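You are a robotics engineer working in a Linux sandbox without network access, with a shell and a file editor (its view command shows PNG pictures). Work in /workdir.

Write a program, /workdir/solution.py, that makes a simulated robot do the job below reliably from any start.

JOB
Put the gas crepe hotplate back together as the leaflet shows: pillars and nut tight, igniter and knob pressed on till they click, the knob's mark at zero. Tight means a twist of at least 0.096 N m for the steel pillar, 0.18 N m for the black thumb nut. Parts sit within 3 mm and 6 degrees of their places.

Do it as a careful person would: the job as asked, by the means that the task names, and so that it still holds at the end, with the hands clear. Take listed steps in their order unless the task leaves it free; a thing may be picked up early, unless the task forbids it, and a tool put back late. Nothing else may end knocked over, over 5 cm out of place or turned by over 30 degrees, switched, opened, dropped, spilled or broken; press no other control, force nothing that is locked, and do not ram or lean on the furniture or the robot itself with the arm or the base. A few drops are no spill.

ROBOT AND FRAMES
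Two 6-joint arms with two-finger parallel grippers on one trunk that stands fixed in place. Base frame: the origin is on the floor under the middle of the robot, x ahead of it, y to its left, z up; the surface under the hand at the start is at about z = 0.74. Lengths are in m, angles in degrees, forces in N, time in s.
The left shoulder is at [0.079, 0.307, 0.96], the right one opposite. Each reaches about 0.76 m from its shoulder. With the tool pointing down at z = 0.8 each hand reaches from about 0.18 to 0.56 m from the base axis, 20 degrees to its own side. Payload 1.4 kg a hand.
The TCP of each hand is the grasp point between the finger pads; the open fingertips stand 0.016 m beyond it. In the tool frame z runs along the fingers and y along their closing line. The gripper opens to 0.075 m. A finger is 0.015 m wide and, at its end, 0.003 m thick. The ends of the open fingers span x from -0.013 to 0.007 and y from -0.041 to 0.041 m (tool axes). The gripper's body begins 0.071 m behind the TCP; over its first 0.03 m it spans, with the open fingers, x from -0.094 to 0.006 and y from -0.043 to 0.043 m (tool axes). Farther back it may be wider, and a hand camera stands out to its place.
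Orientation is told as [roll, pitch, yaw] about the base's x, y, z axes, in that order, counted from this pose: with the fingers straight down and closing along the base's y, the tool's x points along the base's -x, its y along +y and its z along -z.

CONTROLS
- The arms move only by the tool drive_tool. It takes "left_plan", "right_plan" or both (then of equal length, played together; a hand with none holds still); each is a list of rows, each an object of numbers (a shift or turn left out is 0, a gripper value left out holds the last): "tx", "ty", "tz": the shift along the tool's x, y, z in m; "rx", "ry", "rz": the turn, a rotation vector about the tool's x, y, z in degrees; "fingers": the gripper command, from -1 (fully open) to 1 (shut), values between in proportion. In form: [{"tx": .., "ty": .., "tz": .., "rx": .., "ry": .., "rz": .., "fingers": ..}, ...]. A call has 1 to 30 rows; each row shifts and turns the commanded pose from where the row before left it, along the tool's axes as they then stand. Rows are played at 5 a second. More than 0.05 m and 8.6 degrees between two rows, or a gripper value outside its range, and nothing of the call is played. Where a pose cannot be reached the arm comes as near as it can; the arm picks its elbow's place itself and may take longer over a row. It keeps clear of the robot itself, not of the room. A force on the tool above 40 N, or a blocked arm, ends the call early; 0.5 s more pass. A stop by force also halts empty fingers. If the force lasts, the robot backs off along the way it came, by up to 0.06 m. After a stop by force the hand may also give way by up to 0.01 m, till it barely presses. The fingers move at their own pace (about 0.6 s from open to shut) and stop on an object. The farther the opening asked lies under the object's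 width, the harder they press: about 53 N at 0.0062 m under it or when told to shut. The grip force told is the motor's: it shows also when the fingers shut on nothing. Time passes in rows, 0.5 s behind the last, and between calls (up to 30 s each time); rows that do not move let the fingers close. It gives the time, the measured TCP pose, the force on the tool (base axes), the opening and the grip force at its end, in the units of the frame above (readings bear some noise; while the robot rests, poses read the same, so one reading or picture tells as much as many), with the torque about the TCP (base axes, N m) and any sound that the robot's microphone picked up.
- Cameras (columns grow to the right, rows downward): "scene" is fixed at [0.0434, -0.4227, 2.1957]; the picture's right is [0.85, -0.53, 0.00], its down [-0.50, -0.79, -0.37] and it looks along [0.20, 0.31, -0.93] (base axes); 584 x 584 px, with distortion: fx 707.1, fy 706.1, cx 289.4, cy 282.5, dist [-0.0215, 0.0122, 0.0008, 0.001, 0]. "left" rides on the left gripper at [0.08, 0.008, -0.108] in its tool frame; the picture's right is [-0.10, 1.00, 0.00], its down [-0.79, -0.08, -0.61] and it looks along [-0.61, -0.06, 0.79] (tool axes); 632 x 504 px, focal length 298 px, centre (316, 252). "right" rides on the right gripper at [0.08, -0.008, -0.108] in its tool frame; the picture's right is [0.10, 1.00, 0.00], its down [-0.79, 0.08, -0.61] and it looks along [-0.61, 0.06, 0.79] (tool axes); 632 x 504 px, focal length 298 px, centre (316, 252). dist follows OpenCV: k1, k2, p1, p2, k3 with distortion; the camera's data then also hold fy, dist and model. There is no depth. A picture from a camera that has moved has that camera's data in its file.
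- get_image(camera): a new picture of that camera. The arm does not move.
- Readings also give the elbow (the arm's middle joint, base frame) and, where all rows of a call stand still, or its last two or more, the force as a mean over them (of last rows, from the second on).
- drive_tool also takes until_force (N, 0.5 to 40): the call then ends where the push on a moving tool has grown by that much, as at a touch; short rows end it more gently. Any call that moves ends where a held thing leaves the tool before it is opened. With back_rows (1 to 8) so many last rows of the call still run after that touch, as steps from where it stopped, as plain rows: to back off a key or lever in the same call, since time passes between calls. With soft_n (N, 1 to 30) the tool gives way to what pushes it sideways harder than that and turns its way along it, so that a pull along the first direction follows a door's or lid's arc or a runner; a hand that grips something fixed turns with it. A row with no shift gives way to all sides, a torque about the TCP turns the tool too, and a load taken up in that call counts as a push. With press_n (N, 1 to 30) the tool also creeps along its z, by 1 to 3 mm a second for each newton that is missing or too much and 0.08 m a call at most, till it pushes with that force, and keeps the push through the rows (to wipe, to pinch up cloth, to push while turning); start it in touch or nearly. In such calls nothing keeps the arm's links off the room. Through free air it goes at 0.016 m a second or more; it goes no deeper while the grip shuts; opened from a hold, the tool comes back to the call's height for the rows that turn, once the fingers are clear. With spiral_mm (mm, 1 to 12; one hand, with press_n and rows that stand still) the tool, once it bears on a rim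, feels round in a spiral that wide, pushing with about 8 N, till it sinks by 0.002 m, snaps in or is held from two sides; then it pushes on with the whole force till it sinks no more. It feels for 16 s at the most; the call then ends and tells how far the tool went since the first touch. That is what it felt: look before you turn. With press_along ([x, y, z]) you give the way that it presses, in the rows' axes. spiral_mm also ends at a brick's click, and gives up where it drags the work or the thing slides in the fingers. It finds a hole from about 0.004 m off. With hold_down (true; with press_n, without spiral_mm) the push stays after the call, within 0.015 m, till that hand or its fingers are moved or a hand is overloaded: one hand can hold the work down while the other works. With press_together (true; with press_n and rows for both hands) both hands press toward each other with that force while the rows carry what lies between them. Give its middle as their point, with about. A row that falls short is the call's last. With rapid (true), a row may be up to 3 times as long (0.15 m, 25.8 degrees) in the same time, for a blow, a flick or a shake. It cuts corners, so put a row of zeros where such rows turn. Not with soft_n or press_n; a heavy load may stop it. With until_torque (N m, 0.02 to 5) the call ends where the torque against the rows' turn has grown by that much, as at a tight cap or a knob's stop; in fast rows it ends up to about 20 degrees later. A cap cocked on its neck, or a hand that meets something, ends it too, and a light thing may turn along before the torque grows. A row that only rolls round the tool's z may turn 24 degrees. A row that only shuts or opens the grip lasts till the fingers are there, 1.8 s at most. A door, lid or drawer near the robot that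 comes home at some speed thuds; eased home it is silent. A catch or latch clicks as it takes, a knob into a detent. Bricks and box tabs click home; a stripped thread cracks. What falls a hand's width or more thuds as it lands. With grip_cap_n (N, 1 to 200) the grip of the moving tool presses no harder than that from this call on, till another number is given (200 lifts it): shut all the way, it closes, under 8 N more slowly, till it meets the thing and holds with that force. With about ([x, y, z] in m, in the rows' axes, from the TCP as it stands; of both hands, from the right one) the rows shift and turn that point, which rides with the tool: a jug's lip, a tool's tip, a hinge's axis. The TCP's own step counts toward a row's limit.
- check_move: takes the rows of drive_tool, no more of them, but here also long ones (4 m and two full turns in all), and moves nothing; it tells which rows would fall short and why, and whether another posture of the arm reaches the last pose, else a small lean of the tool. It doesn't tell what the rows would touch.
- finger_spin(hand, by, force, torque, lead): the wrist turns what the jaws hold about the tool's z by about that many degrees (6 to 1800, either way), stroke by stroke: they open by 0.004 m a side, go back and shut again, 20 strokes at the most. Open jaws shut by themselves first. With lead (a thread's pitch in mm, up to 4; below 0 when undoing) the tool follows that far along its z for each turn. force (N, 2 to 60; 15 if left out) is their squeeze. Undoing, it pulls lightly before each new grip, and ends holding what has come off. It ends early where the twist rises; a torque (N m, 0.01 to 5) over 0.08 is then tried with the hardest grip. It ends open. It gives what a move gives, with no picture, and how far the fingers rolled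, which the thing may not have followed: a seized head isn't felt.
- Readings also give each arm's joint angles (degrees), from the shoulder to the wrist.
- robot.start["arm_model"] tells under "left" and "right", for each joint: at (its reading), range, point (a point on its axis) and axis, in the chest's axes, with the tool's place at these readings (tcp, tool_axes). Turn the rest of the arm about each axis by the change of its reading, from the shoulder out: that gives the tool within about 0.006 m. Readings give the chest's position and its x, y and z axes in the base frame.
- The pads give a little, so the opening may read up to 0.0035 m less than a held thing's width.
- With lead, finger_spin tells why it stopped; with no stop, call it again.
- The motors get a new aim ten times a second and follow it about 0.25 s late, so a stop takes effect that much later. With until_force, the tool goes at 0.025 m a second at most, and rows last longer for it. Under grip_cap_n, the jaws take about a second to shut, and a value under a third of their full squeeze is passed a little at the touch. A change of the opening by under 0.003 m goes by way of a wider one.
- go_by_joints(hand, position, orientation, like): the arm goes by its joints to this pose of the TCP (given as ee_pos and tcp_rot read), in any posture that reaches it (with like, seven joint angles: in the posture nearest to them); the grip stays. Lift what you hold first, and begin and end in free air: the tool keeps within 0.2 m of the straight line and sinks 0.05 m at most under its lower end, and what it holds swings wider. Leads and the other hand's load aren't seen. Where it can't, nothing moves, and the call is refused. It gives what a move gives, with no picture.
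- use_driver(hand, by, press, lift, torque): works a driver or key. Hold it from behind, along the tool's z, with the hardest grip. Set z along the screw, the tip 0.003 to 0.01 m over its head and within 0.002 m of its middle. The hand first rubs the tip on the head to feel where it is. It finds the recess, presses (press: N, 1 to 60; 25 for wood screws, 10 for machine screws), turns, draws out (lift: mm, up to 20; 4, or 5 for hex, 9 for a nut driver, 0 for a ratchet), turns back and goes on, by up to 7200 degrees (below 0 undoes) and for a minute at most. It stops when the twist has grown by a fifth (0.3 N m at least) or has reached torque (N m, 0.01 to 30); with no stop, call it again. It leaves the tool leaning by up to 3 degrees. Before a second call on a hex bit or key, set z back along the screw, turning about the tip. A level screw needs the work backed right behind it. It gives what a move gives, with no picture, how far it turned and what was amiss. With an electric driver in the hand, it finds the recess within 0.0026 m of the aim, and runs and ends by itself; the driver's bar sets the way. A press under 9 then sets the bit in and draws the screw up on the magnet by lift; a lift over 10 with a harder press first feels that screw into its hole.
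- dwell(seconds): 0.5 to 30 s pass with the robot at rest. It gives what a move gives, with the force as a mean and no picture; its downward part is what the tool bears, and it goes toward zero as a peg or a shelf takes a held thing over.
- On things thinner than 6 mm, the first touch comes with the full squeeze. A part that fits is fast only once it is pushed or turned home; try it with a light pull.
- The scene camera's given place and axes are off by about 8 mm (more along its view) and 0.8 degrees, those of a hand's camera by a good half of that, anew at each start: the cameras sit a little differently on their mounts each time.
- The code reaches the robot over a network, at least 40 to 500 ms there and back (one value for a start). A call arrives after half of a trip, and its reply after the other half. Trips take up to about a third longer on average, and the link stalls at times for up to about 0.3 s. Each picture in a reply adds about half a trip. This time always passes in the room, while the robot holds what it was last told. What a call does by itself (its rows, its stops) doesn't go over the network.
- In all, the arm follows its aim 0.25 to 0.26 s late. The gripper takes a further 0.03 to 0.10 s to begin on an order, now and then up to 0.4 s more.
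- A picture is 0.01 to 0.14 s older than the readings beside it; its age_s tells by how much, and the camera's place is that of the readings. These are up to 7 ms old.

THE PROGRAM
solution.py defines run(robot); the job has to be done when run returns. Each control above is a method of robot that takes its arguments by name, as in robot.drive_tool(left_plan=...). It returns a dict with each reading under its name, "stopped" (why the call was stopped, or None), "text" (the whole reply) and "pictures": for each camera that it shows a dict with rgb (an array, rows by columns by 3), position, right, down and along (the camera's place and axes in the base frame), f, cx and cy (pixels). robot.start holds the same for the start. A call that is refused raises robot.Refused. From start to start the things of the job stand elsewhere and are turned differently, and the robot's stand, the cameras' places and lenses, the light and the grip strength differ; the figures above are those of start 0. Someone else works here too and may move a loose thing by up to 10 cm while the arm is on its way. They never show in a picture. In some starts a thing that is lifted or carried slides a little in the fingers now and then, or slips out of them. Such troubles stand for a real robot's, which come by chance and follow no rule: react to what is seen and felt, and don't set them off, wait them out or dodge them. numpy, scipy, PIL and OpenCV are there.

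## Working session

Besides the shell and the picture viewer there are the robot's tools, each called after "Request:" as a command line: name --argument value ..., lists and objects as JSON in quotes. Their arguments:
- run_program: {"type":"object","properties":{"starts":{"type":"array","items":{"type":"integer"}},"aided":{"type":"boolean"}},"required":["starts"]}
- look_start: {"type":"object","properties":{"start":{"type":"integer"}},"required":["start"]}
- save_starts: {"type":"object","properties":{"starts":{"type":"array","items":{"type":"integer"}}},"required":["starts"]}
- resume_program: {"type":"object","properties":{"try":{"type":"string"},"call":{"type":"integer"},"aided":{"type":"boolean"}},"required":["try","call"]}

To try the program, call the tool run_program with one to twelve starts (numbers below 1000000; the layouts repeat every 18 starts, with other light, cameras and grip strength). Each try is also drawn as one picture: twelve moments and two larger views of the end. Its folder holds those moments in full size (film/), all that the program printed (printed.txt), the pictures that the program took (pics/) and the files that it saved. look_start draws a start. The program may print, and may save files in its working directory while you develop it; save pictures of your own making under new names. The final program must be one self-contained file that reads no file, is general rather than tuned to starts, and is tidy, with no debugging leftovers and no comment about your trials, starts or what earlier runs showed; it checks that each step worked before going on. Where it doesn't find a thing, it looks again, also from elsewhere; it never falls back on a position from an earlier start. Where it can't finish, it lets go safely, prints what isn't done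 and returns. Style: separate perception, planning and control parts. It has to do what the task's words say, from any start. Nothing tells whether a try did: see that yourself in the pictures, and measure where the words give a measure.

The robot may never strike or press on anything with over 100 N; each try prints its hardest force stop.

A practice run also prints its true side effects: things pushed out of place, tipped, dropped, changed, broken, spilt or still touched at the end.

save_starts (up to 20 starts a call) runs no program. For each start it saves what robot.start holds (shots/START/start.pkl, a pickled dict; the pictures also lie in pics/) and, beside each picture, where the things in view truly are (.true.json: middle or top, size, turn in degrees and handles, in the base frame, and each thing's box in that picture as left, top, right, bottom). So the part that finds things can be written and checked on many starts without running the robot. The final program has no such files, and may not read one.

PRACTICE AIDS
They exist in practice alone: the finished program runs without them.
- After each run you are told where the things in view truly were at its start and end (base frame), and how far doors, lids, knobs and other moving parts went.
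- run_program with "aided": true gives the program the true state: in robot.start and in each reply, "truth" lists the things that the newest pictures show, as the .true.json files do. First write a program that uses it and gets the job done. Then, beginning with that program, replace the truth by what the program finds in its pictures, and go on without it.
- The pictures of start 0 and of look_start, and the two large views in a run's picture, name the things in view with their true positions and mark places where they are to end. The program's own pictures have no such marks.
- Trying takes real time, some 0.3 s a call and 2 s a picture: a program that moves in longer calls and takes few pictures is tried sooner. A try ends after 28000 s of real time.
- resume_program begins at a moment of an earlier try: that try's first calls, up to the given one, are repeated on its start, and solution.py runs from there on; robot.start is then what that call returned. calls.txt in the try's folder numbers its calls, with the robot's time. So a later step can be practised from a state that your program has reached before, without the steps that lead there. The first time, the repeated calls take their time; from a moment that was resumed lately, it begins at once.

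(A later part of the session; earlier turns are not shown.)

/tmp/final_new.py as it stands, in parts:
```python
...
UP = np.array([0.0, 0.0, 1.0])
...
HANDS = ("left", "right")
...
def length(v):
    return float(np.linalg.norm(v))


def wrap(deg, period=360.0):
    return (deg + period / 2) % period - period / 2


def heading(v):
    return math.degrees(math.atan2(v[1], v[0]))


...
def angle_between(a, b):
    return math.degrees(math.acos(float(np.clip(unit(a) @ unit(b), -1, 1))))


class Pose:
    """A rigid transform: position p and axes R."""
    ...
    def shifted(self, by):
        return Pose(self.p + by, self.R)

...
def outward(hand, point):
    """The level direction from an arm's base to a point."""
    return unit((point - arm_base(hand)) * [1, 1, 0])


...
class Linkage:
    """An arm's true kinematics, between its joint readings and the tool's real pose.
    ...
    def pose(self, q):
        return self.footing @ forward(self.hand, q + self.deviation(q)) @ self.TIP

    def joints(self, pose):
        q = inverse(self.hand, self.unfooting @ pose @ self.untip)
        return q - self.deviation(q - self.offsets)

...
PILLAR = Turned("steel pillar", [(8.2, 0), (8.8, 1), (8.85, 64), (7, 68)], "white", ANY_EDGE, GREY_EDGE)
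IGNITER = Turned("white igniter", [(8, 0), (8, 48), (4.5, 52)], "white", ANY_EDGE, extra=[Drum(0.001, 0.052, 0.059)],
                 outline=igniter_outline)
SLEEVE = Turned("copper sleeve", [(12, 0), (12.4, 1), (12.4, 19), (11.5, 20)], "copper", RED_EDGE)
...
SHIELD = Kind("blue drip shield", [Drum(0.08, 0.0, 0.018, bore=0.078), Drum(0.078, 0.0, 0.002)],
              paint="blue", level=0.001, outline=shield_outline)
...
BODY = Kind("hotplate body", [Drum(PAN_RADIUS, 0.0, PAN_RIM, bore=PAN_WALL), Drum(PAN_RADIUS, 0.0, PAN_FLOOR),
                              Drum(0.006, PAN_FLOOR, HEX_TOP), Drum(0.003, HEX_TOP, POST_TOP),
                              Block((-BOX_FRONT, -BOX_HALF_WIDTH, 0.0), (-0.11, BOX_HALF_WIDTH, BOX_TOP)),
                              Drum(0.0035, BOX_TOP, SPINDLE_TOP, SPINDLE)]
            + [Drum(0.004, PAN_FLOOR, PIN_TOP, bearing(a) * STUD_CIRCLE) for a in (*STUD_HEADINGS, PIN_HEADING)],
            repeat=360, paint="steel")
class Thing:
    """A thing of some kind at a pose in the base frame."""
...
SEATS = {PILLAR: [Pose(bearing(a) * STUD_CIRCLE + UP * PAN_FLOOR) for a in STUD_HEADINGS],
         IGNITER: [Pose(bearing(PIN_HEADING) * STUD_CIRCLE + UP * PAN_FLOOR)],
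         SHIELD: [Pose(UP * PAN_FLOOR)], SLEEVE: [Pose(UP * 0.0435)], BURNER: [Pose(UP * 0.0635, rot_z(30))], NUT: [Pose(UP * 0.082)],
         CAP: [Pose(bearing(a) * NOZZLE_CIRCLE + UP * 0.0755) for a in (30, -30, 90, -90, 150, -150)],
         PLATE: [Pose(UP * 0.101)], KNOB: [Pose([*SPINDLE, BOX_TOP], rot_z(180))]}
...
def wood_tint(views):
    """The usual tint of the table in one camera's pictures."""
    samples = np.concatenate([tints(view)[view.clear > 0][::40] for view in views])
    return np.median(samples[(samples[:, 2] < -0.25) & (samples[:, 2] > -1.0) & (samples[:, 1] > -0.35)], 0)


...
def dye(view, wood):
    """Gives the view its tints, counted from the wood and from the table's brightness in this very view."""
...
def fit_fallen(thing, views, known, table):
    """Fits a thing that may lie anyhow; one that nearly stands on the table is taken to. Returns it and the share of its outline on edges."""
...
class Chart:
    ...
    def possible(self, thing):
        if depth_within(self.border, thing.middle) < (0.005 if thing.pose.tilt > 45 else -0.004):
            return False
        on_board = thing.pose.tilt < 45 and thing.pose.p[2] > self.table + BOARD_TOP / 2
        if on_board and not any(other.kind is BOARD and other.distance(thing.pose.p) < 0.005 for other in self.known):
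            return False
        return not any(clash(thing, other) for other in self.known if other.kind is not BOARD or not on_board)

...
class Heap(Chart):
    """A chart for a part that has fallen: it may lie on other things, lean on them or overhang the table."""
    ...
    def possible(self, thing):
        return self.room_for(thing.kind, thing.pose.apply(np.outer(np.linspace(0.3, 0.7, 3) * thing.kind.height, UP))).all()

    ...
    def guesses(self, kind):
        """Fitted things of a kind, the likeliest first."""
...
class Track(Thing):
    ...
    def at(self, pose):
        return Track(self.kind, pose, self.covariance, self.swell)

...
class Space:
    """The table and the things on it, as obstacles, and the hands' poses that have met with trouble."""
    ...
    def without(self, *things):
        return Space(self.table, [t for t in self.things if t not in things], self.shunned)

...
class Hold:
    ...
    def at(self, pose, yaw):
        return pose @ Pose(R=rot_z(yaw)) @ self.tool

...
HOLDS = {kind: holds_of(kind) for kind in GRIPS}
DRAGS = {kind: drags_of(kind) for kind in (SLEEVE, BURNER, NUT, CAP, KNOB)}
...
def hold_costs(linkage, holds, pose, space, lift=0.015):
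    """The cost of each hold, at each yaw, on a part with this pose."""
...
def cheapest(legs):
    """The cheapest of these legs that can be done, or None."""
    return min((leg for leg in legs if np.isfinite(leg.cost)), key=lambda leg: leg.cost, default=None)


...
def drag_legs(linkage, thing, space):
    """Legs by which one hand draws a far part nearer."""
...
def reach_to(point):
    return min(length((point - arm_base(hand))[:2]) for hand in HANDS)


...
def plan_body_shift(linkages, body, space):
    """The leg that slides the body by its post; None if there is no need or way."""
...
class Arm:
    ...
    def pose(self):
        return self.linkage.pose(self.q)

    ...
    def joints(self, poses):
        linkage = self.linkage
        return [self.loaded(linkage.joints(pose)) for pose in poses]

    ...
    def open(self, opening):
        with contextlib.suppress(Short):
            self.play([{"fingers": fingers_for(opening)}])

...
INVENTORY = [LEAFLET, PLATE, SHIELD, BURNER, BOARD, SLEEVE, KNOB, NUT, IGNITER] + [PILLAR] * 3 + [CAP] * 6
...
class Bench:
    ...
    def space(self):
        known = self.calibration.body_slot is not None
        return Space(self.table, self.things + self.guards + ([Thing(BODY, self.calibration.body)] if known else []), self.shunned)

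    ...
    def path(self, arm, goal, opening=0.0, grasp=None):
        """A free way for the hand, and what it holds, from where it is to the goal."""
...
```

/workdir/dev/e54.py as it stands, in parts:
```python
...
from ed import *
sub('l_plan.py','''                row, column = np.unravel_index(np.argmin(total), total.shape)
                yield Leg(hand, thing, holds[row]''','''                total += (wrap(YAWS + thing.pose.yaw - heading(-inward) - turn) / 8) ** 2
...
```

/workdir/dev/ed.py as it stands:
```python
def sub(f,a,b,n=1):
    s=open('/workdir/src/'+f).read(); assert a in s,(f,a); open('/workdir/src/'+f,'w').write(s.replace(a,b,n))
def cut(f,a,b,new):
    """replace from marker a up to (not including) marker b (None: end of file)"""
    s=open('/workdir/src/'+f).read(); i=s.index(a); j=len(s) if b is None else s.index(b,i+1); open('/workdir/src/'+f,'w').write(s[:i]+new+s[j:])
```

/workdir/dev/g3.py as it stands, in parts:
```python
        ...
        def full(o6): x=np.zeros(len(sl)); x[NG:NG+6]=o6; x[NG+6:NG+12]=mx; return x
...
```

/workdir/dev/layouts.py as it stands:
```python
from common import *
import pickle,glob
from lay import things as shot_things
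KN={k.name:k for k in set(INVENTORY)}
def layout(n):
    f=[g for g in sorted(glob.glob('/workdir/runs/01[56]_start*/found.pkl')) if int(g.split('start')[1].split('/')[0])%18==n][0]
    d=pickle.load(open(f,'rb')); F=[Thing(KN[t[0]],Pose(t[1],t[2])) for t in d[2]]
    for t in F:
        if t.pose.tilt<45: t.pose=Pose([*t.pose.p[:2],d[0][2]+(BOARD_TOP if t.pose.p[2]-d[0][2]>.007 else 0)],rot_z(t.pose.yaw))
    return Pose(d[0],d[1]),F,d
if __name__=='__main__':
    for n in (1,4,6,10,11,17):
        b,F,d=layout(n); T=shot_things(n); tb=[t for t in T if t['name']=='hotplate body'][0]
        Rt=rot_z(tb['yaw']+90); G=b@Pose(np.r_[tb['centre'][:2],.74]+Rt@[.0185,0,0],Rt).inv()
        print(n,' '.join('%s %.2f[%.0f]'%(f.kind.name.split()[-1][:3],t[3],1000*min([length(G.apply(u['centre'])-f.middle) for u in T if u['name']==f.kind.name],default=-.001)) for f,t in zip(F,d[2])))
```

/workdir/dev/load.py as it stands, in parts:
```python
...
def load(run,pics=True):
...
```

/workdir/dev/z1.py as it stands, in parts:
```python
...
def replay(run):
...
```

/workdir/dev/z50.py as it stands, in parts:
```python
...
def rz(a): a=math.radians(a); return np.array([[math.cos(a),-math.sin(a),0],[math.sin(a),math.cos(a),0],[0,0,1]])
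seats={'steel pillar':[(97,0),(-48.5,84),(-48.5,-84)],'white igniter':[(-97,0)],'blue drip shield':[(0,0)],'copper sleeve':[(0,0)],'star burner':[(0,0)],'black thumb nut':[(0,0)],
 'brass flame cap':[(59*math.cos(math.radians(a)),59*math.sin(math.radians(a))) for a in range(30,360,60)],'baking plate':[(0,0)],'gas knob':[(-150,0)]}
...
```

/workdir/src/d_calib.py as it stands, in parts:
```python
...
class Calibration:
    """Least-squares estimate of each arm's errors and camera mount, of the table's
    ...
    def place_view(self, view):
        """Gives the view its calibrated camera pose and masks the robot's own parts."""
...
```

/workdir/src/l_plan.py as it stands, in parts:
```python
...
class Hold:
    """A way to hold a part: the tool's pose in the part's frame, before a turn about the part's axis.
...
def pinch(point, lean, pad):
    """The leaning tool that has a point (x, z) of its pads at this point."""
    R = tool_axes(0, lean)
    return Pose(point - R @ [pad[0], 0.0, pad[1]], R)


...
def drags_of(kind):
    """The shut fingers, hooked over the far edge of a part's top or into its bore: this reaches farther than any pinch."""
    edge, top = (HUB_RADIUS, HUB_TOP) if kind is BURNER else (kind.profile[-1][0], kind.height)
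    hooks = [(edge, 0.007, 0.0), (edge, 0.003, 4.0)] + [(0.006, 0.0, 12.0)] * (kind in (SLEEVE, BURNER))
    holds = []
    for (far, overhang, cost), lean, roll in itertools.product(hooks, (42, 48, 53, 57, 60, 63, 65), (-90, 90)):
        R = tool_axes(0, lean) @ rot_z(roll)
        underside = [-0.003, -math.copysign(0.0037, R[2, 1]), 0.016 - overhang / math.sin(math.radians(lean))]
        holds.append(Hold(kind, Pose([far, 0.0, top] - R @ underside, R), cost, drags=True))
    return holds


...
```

View /workdir/view/b.png

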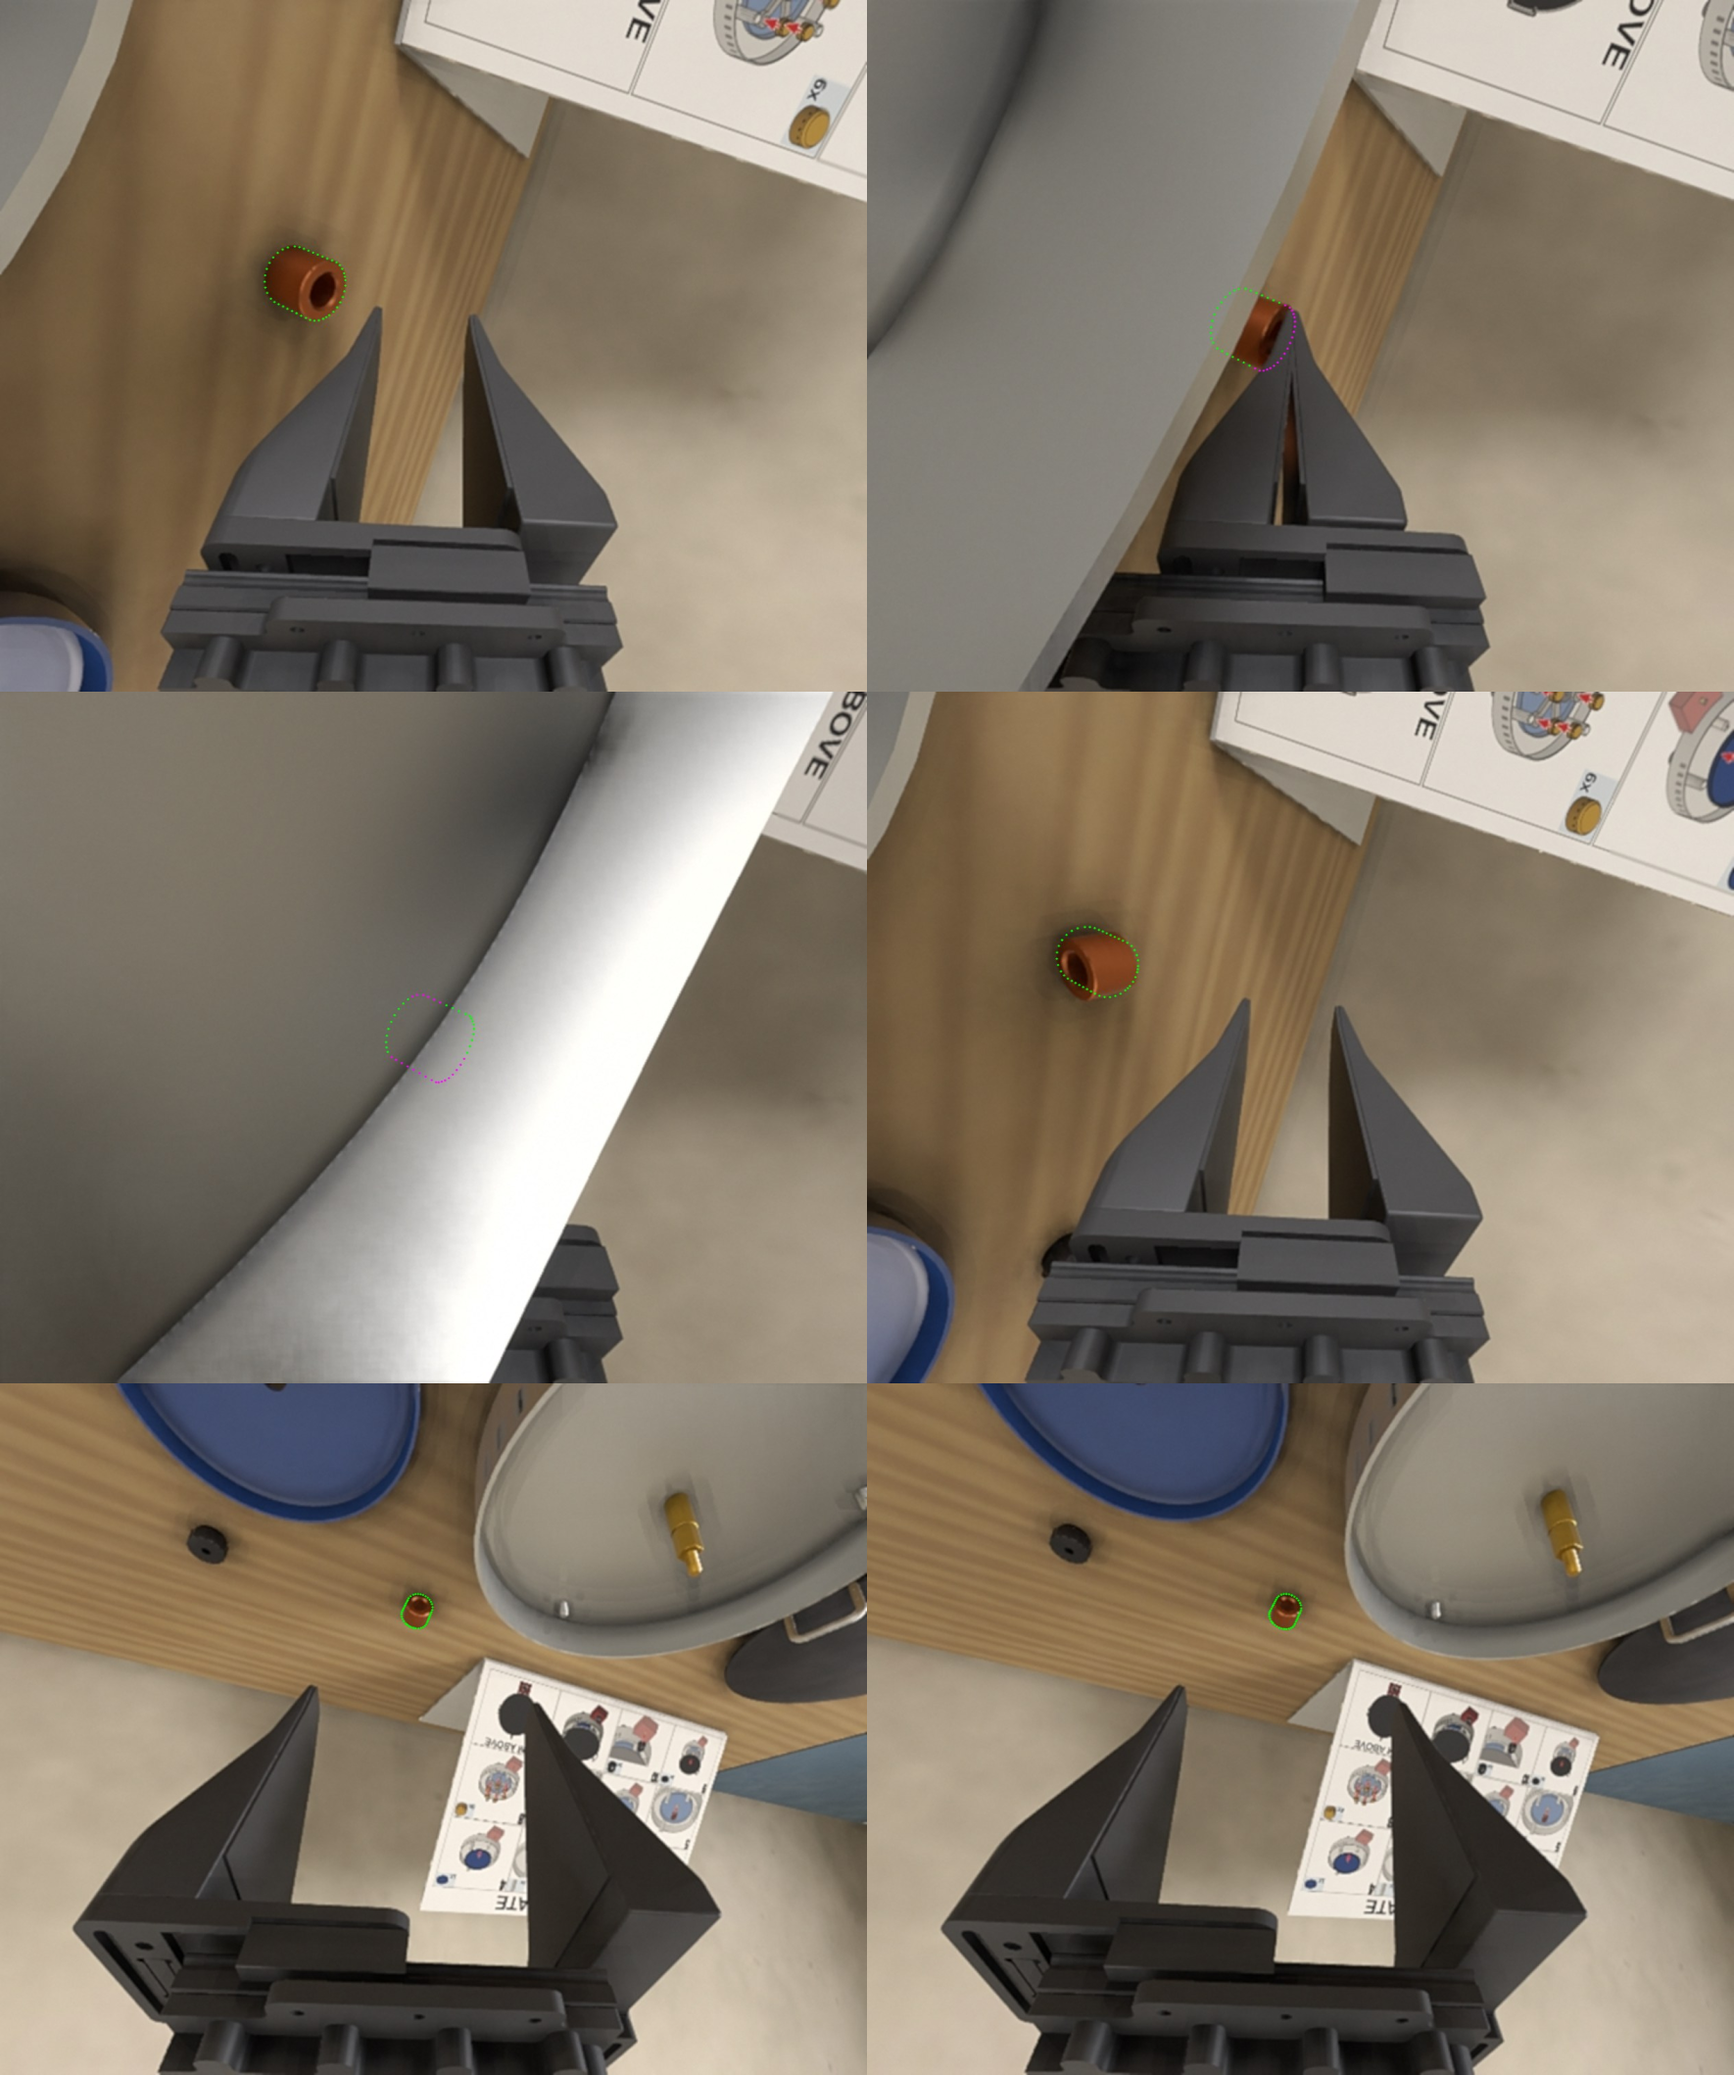

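```bash
cd /workdir/dev; cat y7.py | head -40; cat > z3.py <<'EOF'
from y7 import *
import pickle,common
def byhook(Ls,t,space):
    out=[]; full=DRAGS[t.kind]
    for k in range(len(full)//14):
        DRAGS[t.kind]=full[14*k:14*k+14]
        leg=cheapest([l for L in Ls.values() for l in drag_legs(L,t,space.without(t))])
        if leg:
            T=leg.hold.at(t.pose,leg.yaw); q=Ls[leg.hand].joints(T)
            out.append('%.1f %s l%.0f q3 %.0f q6 %.0f way %.0f dir %.0f'%(leg.cost,leg.hand[0],angle_between(T.R[:,2],-UP),q[2],q[5],1e3*length(leg.goal.p-t.pose.p),wrap(heading(leg.goal.p-t.pose.p)-heading(-outward(leg.hand,t.pose.p)))))
        else: out.append('-')
    DRAGS[t.kind]=full
    return ' | '.join(out)
KINDS={k.name:k for k in INVENTORY}
def job(d):
    p,R,T,border,x=pickle.load(open(d+'/found.pkl','rb')); b=Pose(p,R); F=[Thing(KINDS[n],Pose(pp,RR)) for n,pp,RR,m in T]
    Ls={h:Linkage(h,x[16*k:16*k+10]) for k,h in enumerate(HANDS)}; s=[]
    far=[t for t in F if t.kind in DRAGS and reach_to(t.pose.p)>.70]
    if not far: return ''
    leg=plan_body_shift(Ls,b,Space(p[2],F+[Thing(BODY,b)]))
    if leg: b=b.shifted(leg.goal.p-leg.thing.pose.p)
    sp=Space(p[2],[t for t in F if t.kind not in (PILLAR,IGNITER,SHIELD)]+[Thing(BODY,b)]+[Thing(PILLAR,b@s) for s in SEATS[PILLAR]])
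    for t in far:
        pin=min(hold_costs(L,HOLDS[t.kind],t.pose,sp.without(t)).min() for L in Ls.values())
        s.append('%s L%d %s %s %.3f pinch %.1f | %s'%(d[-13:],int(d.split('start')[1])%18,'SHIFT' if leg else '',t.kind.name[-6:],reach_to(t.pose.p),pin,byhook(Ls,t,sp)))
    return '\n'.join(s)+'\n'
if __name__=='__main__':
    D=sorted([os.path.dirname(p) for p in glob.glob('/workdir/runs/0[23][0346]_*/found.pkl') if '020_' not in p],key=lambda d:int(d.split('start')[1])%18)
    with Pool(2) as p:
        for s in p.imap(job,D): print(s,end='',flush=True)
EOF
time python3 z3.py
```

```text
from layouts import *
import common,time
from multiprocessing import Pool
def true_layout(n):
    b,F,d=layout(n); T=shot_things(n); tb=[t for t in T if t['name']=='hotplate body'][0]
    Rt=rot_z(tb['yaw']+90); G=Pose(np.r_[tb['centre'][:2],.74]+Rt@[.0195,0,0],Rt)@b.inv()
    for t in F: t.pose=G@t.pose
    for t in F:
        L=[u for u in T if u['name']==t.kind.name and length(np.array(u['centre'][:2])-t.middle[:2])<.015]
        if L and t.pose.tilt<45 and t.kind in DRAGS: t.pose=Pose([*L[0]['centre'][:2],.74],t.pose.R)
    return G@b,F
def built(body): return [Thing(BODY,body)]+[Thing(k,body@s) for k in (PILLAR,IGNITER) for s in SEATS[k]]
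def best(Ls,t,things):
    leg=min([l for h in HANDS for l in drag_legs(Ls[h],t,Space(.74,things))],key=lambda l:l.cost,default=None)
    if leg is None or not np.isfinite(leg.cost): return 'none   '
    return "%s%.1f/%.0f"%(leg.hand[0],leg.cost,Ls[leg.hand].joints(leg.hold.at(t.pose,leg.yaw))[2])
def one(n):
    b,F=true_layout(n); out=[]; rng=np.random.default_rng(n)
    for t in F:
        if t.kind in DRAGS and reach_to(t.pose.p)>.685:
            out.append('%d %s %s reach %.3f body %s'%(n,t.kind.name,np.round(t.pose.p,3),reach_to(t.pose.p),np.round(b.p,3)))
            p0=t.pose.p
            for k in range(3):
                err=rng.normal(size=10)*[.3,.2,.3,1.2,1,2.5,4,2,.1,.1]+[0,0,.2,1.2,0,0,0,0,0,0]
                Ls={h:Linkage(h,err) for h in HANDS}; t.pose=Pose(p0+rng.normal(size=3)*[.002,.002,.001],rot_z(rng.uniform(0,10))); t0=time.time()
                pick=hold_costs(Ls[nearest_hand(p0)],HOLDS[t.kind],t.pose,Space(.74,built(b))).min()
                out.append('     pick %.1f  drag %s  free %s  (%.1fs)'%(pick,best(Ls,t,built(b)),best(Ls,t,[]),time.time()-t0))
    return '\n'.join(out)
if __name__=='__main__':
    with Pool(4) as p:
        for s in p.imap(one,(3,12,14,15)):
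            if s: print(s,flush=True)Traceback (most recent call last):
  File "/workdir/dev/z3.py", line 28, in <module>
    D=sorted([os.path.dirname(p) for p in glob.glob('/workdir/runs/0[23][0346]_*/found.pkl') if '020_' not in p],key=lambda d:int(d.split('start')[1])%18)
              ^^
NameError: name 'os' is not defined. Did you forget to import 'os'?

real	0m0.180s
user	0m0.256s
sys	0m0.021s
```

```bash
cd /workdir/dev; sed -i '1i import os; os.environ["OPENBLAS_NUM_THREADS"]="1"' z3.py; time python3 z3.py
```

```text
/023_start183 L3  sleeve 0.736 pinch inf | 11.7 r l63 q3 30 q6 85 way 55 dir 0 | 10.9 r l63 q3 36 q6 85 way 55 dir 0 | 12.7 r l60 q3 40 q6 84 way 55 dir 0
/024_start201 L3  sleeve 0.737 pinch inf | 12.9 r l63 q3 27 q6 85 way 55 dir -0 | 11.3 r l63 q3 34 q6 85 way 55 dir -0 | 12.7 r l60 q3 38 q6 84 way 55 dir -0
030_start1011 L3  sleeve 0.736 pinch inf | 12.3 r l63 q3 29 q6 84 way 55 dir 0 | 11.1 r l63 q3 35 q6 84 way 55 dir 0 | 12.7 r l60 q3 39 q6 84 way 55 dir 0
/026_start219 L3  sleeve 0.736 pinch inf | 12.2 r l63 q3 29 q6 85 way 55 dir 0 | 11.1 r l63 q3 35 q6 84 way 55 dir 0 | 12.7 r l60 q3 39 q6 84 way 55 dir 0
/026_start220 L4  me cap 0.705 pinch 5.8 | 9.6 r l57 q3 45 q6 90 way 55 dir 0 | 10.5 r l53 q3 40 q6 90 way 55 dir 0
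/024_start202 L4  me cap 0.705 pinch 4.4 | 9.6 r l53 q3 38 q6 90 way 55 dir 0 | 10.5 r l53 q3 42 q6 90 way 55 dir 0
/023_start184 L4  me cap 0.703 pinch 4.0 | 9.6 r l53 q3 39 q6 90 way 55 dir 0 | 10.6 r l53 q3 43 q6 90 way 55 dir 0
/023_start192 L12  me cap 0.703 pinch inf | 10.4 l l53 q3 34 q6 -89 way 30 dir 0 | 11.1 l l53 q3 39 q6 -89 way 30 dir 0
/024_start210 L12  me cap 0.706 pinch inf | 12.6 l l57 q3 29 q6 -83 way 30 dir 0 | 11.9 l l57 q3 35 q6 -83 way 30 dir 0
030_start1003 L13 SHIFT mb nut 0.729 pinch inf | 11.1 r l60 q3 39 q6 -99 way 55 dir 25 | 12.1 r l60 q3 42 q6 -99 way 55 dir 25
030_start1039 L13 SHIFT mb nut 0.725 pinch inf | 11.0 r l57 q3 38 q6 -101 way 55 dir 25 | 12.0 r l57 q3 42 q6 -101 way 55 dir 25
/024_start211 L13 SHIFT mb nut 0.731 pinch inf | 11.2 r l60 q3 37 q6 -99 way 55 dir 25 | 12.1 r l60 q3 41 q6 -99 way 55 dir 25
/023_start193 L13 SHIFT mb nut 0.726 pinch inf | 11.0 r l57 q3 38 q6 -101 way 55 dir 25 | 12.0 r l57 q3 42 q6 -101 way 55 dir 25
030_start1021 L13 SHIFT mb nut 0.730 pinch inf | 11.1 r l60 q3 39 q6 -100 way 55 dir 25 | 12.0 r l60 q3 43 q6 -100 way 55 dir 25
/023_start195 L15  sleeve 0.754 pinch inf | 14.6 r l65 q3 27 q6 -99 way 55 dir 0 | 12.4 r l65 q3 31 q6 -93 way 55 dir 0 | 13.0 r l63 q3 38 q6 -94 way 55 dir 0
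/023_start195 L15  mb nut 0.717 pinch 3.4 | 9.6 r l57 q3 45 q6 -91 way 55 dir 0 | 10.6 r l53 q3 41 q6 -91 way 55 dir 0
/026_start213 L15  sleeve 0.757 pinch inf | - | 14.3 r l65 q3 29 q6 -99 way 55 dir 0 | 13.2 r l65 q3 38 q6 -93 way 55 dir 0
/026_start213 L15  mb nut 0.719 pinch 3.8 | 9.6 r l57 q3 44 q6 -91 way 55 dir 0 | 10.6 r l53 q3 40 q6 -90 way 55 dir 0
/026_start214 L16  sleeve 0.737 pinch inf | 10.7 r l63 q3 34 q6 94 way 55 dir -0 | 11.1 r l63 q3 38 q6 -93 way 55 dir -0 | 12.8 r l63 q3 42 q6 89 way 55 dir -0
/023_start196 L16  sleeve 0.736 pinch inf | 10.5 r l63 q3 34 q6 -93 way 55 dir 0 | 11.1 r l63 q3 39 q6 -93 way 55 dir 0 | 12.8 r l60 q3 38 q6 88 way 55 dir 0
real	0m34.245s
user	1m7.427s
sys	0m0.146s
```

```bash
cd /workdir/runs; python3 - <<'EOF'
import cv2,numpy as np,re,glob
ims=[]
for d in ['030_start1011','023_start183','026_start219','024_start201','026_start213','026_start214','023_start196','023_start195']:
    L=open(d+'/trace.txt').read().splitlines()
    k=[i for i,l in enumerate(L) if 'drag from' in l][0]
    n=[int(l.split('#')[1]) for l in L[k:k+6] if ' pic #' in l]
    for j in n[:2]:
        im=cv2.imread(d+'/dbg/%03d.jpg'%j)[330:570,520:760]; im=cv2.resize(im,None,fx=1.9,fy=1.9,interpolation=cv2.INTER_CUBIC)
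        cv2.putText(im,d[-4:]+' %d'%j,(5,25),0,.8,(255,255,255),2); ims.append(im)
cv2.imwrite('/workdir/view/b.png',np.vstack([np.hstack(ims[k:k+4]) for k in range(0,16,4)]))
EOF
```

```text
(no output)
```

View /workdir/view/b.png

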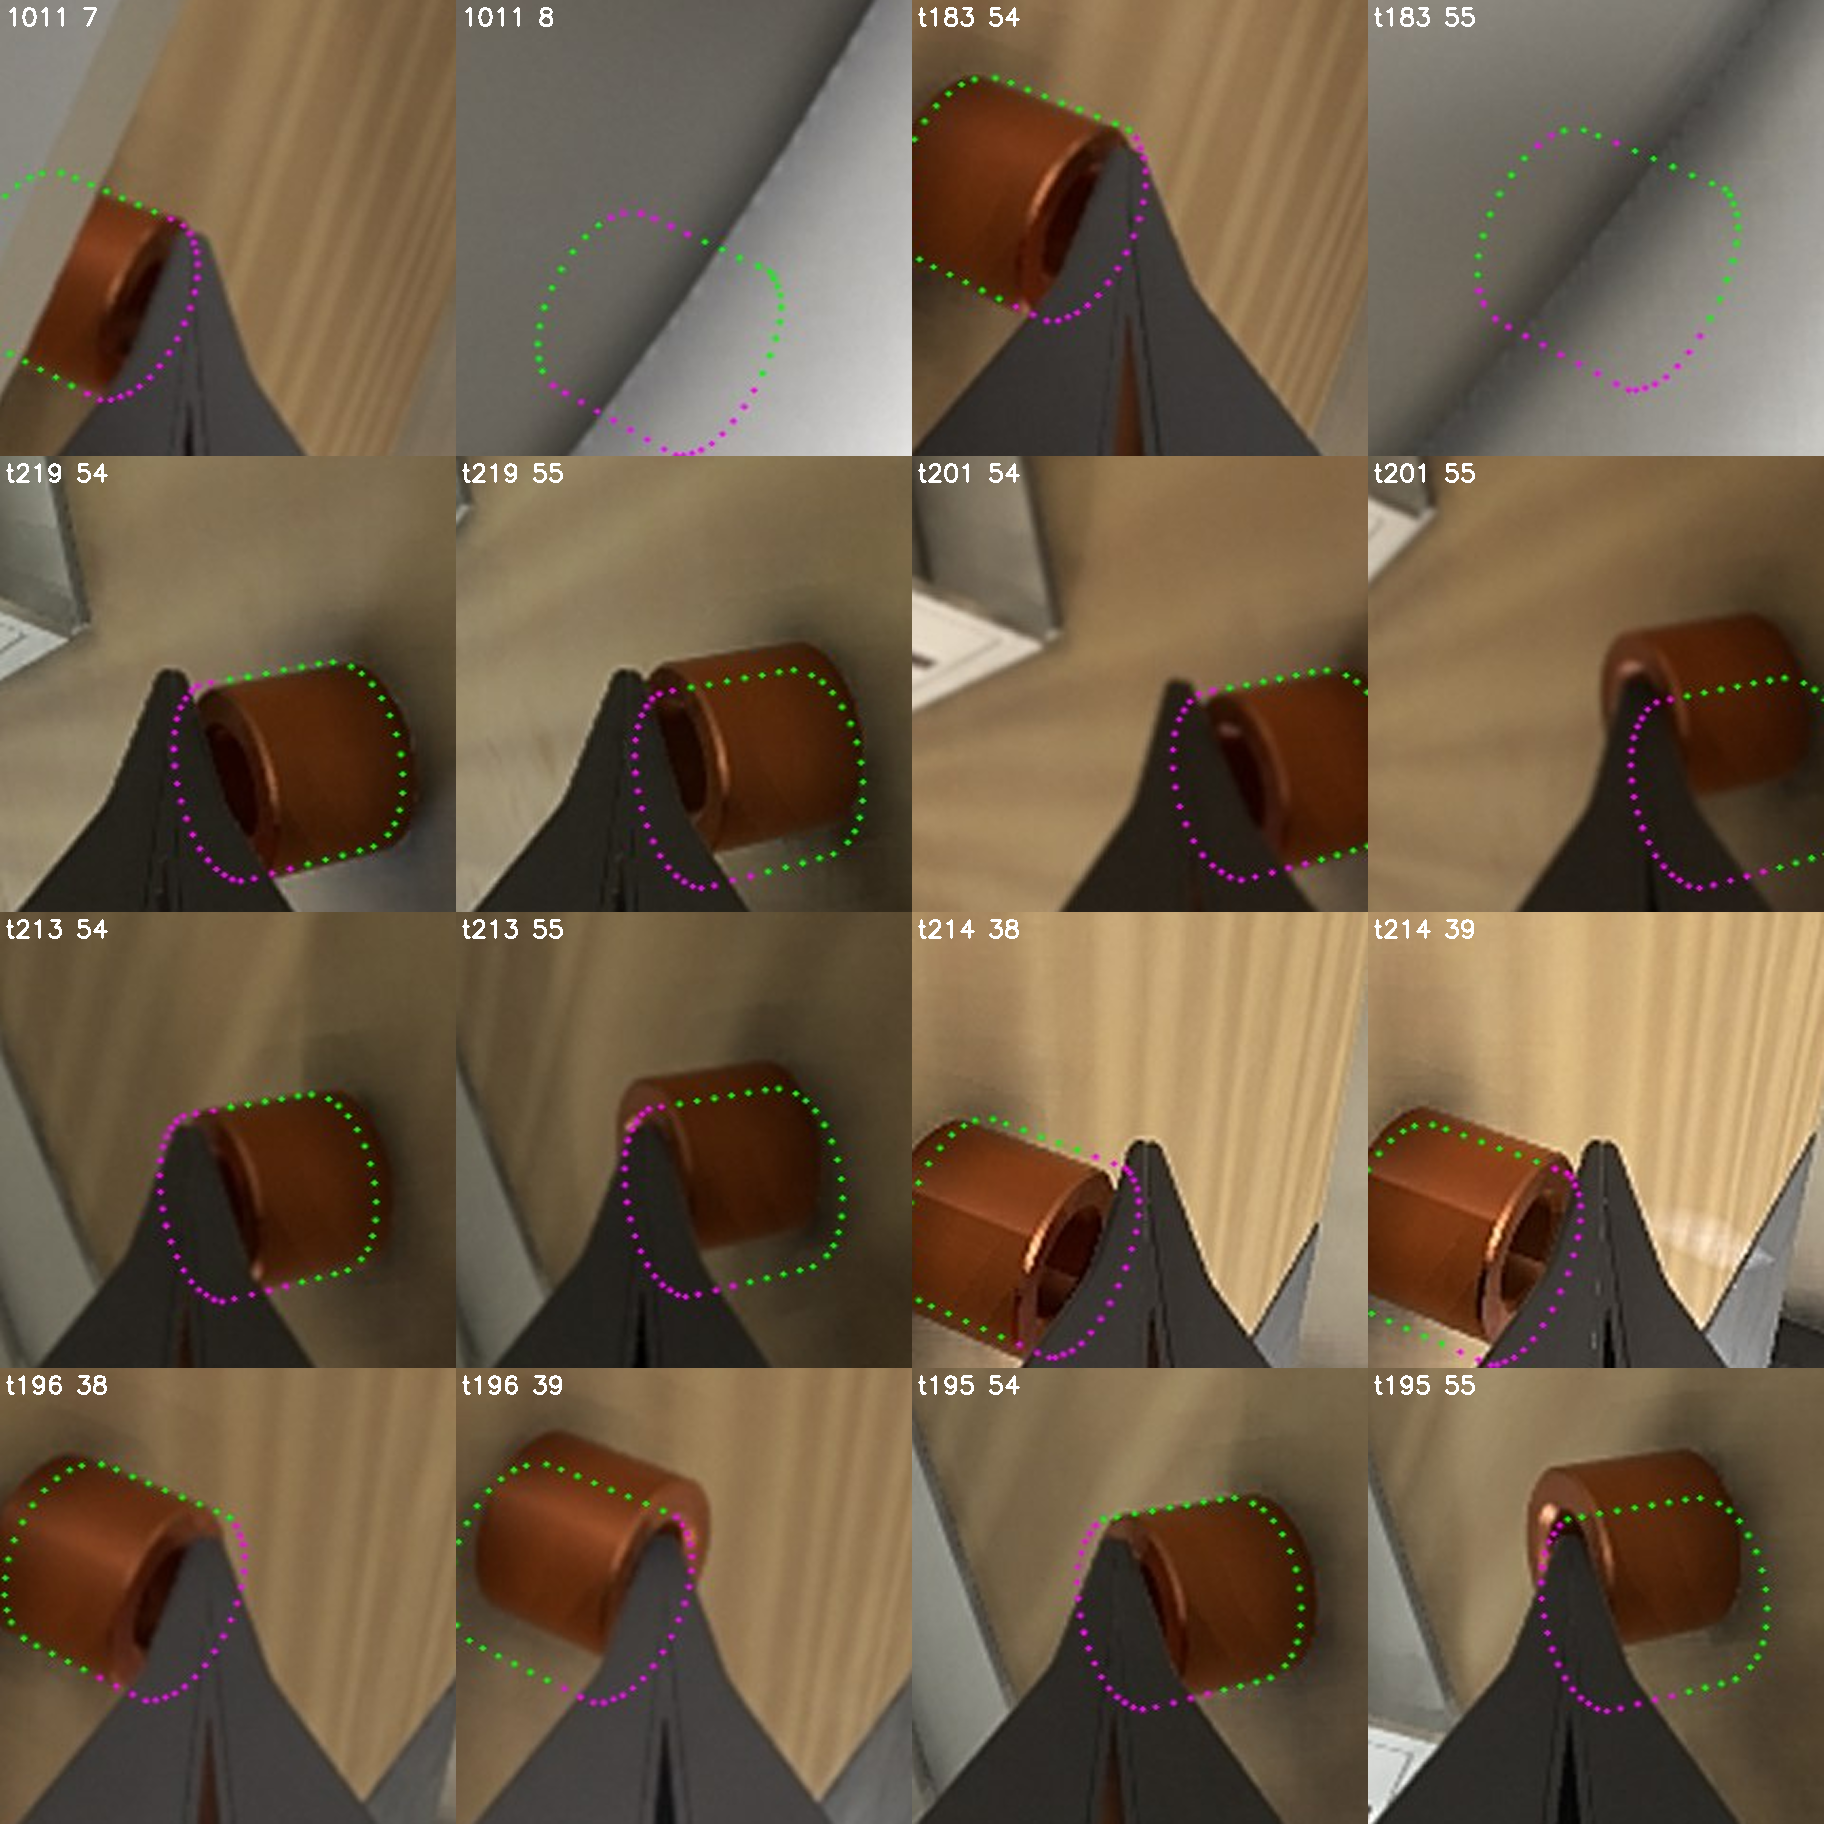

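```bash
cd /workdir/dev; python3 - <<'EOF'
import sys; sys.path.insert(0,'/workdir/dev')
from ed import *
sub('l_plan.py','''    """The shut fingers, hooked over the far edge of a part's top or into its bore: this reaches farther than any pinch."""''',
'''    """The shut fingers, hooked over the far edge of a part's top or into its bore: this reaches farther than any pinch.

    A short hook may end up in the sleeve's bore, where steep fingers would tip it over."""''')
sub('l_plan.py','''        holds.append(Hold(kind, Pose([far, 0.0, top] - R @ underside, R), cost, drags=True))''',
'''        steepness = max(63 - lean, 0) / 4 * (kind is SLEEVE)
        holds.append(Hold(kind, Pose([far, 0.0, top] - R @ underside, R), cost * (1 + steepness), drags=True))''')
EOF
python3 - <<'EOF'
s=open('/workdir/dev/z3.py').read()
s=s.replace("+[Thing(PILLAR,b@s) for s in SEATS[PILLAR]])","+[Thing(k,b@s) for k in (PILLAR,IGNITER,SHIELD) for s in SEATS[k]])").replace("if '020_' not in p]","if '020_' not in p and int(p.split('start')[1].split('/')[0])%18 in (3,15,16)]")
open('/workdir/dev/z3.py','w').write(s)
EOF
time python3 z3.py
cat > z4.py <<'EOF'
from z1 import *
import pickle
KINDS={k.name:k for k in INVENTORY}
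d='030_start1011'; p,R,T,border,x=pickle.load(open('/workdir/runs/'+d+'/found.pkl','rb')); b=Pose(p,R)
F=[Thing(KINDS[n],Pose(pp,RR)) for n,pp,RR,m in T if n!='copper sleeve']
C=Calibration(); C.x=x; C.body_slot=len(x)-3
V=replay(d); W=[v for v in V if v.hand=='right' and 36<v.n<70]
for v in V: C.place_view(v)
wood=wood_tint(W)
for a,m,e in ((119,145,153),(157,185,193),(196,222,230)):
    A=[v for v in V if a<=v.n<=m]; B=[v for v in V if m<v.n<=e]
    for v in A+B: dye(C.place_view(v),wood)
    H=Heap(A,p[2],np.array([.739,-.059,p[2]]),np.array([.2525]*2),[Thing(BODY,b)]+F,border)
    common.dbg=lambda *a,**k:None
    G=H.guesses(SLEEVE)
    for g in G[:7]:
        f,s=fit_fallen(g,B,F+[Thing(BODY,b)],p[2]); print(np.round(g.middle*1e3),'T%.0f m%.2f'%(g.pose.tilt,g.merit),'->',np.round(f.middle*1e3),'T%.0f s%.2f'%(f.pose.tilt,s),np.round(f.pose.R[:,2],2),H.possible(f))
    print()
EOF
time python3 z4.py
```

```text
/023_start183 L3  sleeve 0.736 pinch inf | 12.8 r l65 q3 33 q6 -109 way 55 dir 25 | 12.9 r l63 q3 35 q6 -110 way 55 dir 25 | 14.6 r l63 q3 42 q6 -111 way 55 dir 25
/024_start201 L3  sleeve 0.737 pinch inf | 13.0 r l65 q3 31 q6 -109 way 55 dir 25 | 12.7 r l65 q3 36 q6 -109 way 55 dir 25 | 14.3 r l63 q3 40 q6 -111 way 55 dir 25
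030_start1011 L3  sleeve 0.736 pinch inf | 12.9 r l65 q3 32 q6 -109 way 55 dir 25 | 12.9 r l65 q3 37 q6 -110 way 55 dir 25 | 14.5 r l63 q3 41 q6 -111 way 55 dir 25
/026_start219 L3  sleeve 0.736 pinch inf | 13.0 r l65 q3 32 q6 -109 way 55 dir 25 | 13.0 r l65 q3 37 q6 -110 way 55 dir 25 | 14.6 r l63 q3 41 q6 -111 way 55 dir 25
/023_start195 L15  sleeve 0.754 pinch inf | 14.6 r l65 q3 27 q6 -99 way 55 dir 0 | 12.4 r l65 q3 31 q6 -93 way 55 dir 0 | 13.0 r l63 q3 38 q6 -94 way 55 dir 0
/023_start195 L15  mb nut 0.717 pinch 3.4 | 9.6 r l57 q3 45 q6 -91 way 55 dir 0 | 10.6 r l53 q3 41 q6 -91 way 55 dir 0
/026_start213 L15  sleeve 0.757 pinch inf | - | 14.3 r l65 q3 29 q6 -99 way 55 dir 0 | 13.2 r l65 q3 38 q6 -93 way 55 dir 0
/026_start213 L15  mb nut 0.719 pinch 3.8 | 9.6 r l57 q3 44 q6 -91 way 55 dir 0 | 10.6 r l53 q3 40 q6 -90 way 55 dir 0
/026_start214 L16  sleeve 0.737 pinch inf | 10.7 r l63 q3 34 q6 94 way 55 dir -0 | 11.1 r l63 q3 38 q6 -93 way 55 dir -0 | 12.8 r l63 q3 42 q6 89 way 55 dir -0
/023_start196 L16  sleeve 0.736 pinch inf | 10.5 r l63 q3 34 q6 -93 way 55 dir 0 | 11.1 r l63 q3 39 q6 -93 way 55 dir 0 | 12.8 r l63 q3 42 q6 89 way 55 dir 0
[747. -57. 746.] T15 m0.42 -> [741. -59. 751.] T17 s0.56 [-0.11 -0.27  0.96] True
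[745. -57. 748.] T11 m0.38 -> [741. -59. 751.] T17 s0.57 [-0.11 -0.28  0.95] True
[745. -57. 748.] T9 m0.38 -> [741. -59. 750.] T16 s0.57 [-0.04 -0.28  0.96] True
[736. -60. 753.] T88 m0.34 -> [741. -59. 751.] T85 s0.42 [0.05 0.99 0.09] True
[730. -62. 757.] T84 m0.30 -> [740. -59. 751.] T84 s0.45 [0.   0.99 0.1 ] True
[728. -63. 759.] T85 m0.27 -> [740. -60. 752.] T84 s0.45 [-0.04  0.99  0.11] True
[739. -60. 752.] T85 m0.26 -> [741. -58. 750.] T64 s0.53 [-0.24  0.87  0.43] True

[747. -56. 746.] T10 m0.39 -> [740. -59. 751.] T18 s0.63 [-0.1  -0.3   0.95] True
[746. -56. 747.] T8 m0.38 -> [740. -59. 751.] T18 s0.63 [-0.1  -0.3   0.95] True
[742. -60. 752.] T81 m0.29 -> [741. -58. 750.] T72 s0.55 [-0.31  0.9   0.32] True
[732. -62. 757.] T83 m0.28 -> [741. -59. 751.] T85 s0.53 [-0.08  0.99  0.08] True
[739. -60. 751.] T86 m0.27 -> [741. -58. 750.] T72 s0.54 [-0.31  0.9   0.31] True
[731. -63. 758.] T80 m0.27 -> [741. -59. 751.] T85 s0.55 [-0.07  0.99  0.08] True
[731. -63. 757.] T81 m0.26 -> [741. -59. 751.] T86 s0.54 [-0.08  0.99  0.08] True

[746. -57. 747.] T20 m0.41 -> [740. -59. 751.] T24 s0.64 [-0.34 -0.23  0.91] True
[746. -57. 747.] T18 m0.39 -> [740. -59. 751.] T24 s0.64 [-0.34 -0.23  0.91] True
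[741. -58. 750.] T95 m0.38 -> [740. -59. 752.] T96 s0.75 [ 0.97  0.23 -0.1 ] True
[741. -58. 750.] T96 m0.38 -> [740. -59. 752.] T96 s0.74 [ 0.97  0.23 -0.11] True
[744. -57. 748.] T12 m0.37 -> [740. -59. 751.] T23 s0.63 [-0.32 -0.23  0.92] True
[736. -60. 753.] T85 m0.35 -> [741. -58. 750.] T86 s0.48 [-0.04  1.    0.06] True
[744. -58. 750.] T82 m0.30 -> [741. -58. 750.] T67 s0.52 [-0.26  0.88  0.38] True

real	0m21.264s
user	0m41.468s
sys	0m0.106s

real	0m8.954s
user	0m8.761s
sys	0m0.311s
```

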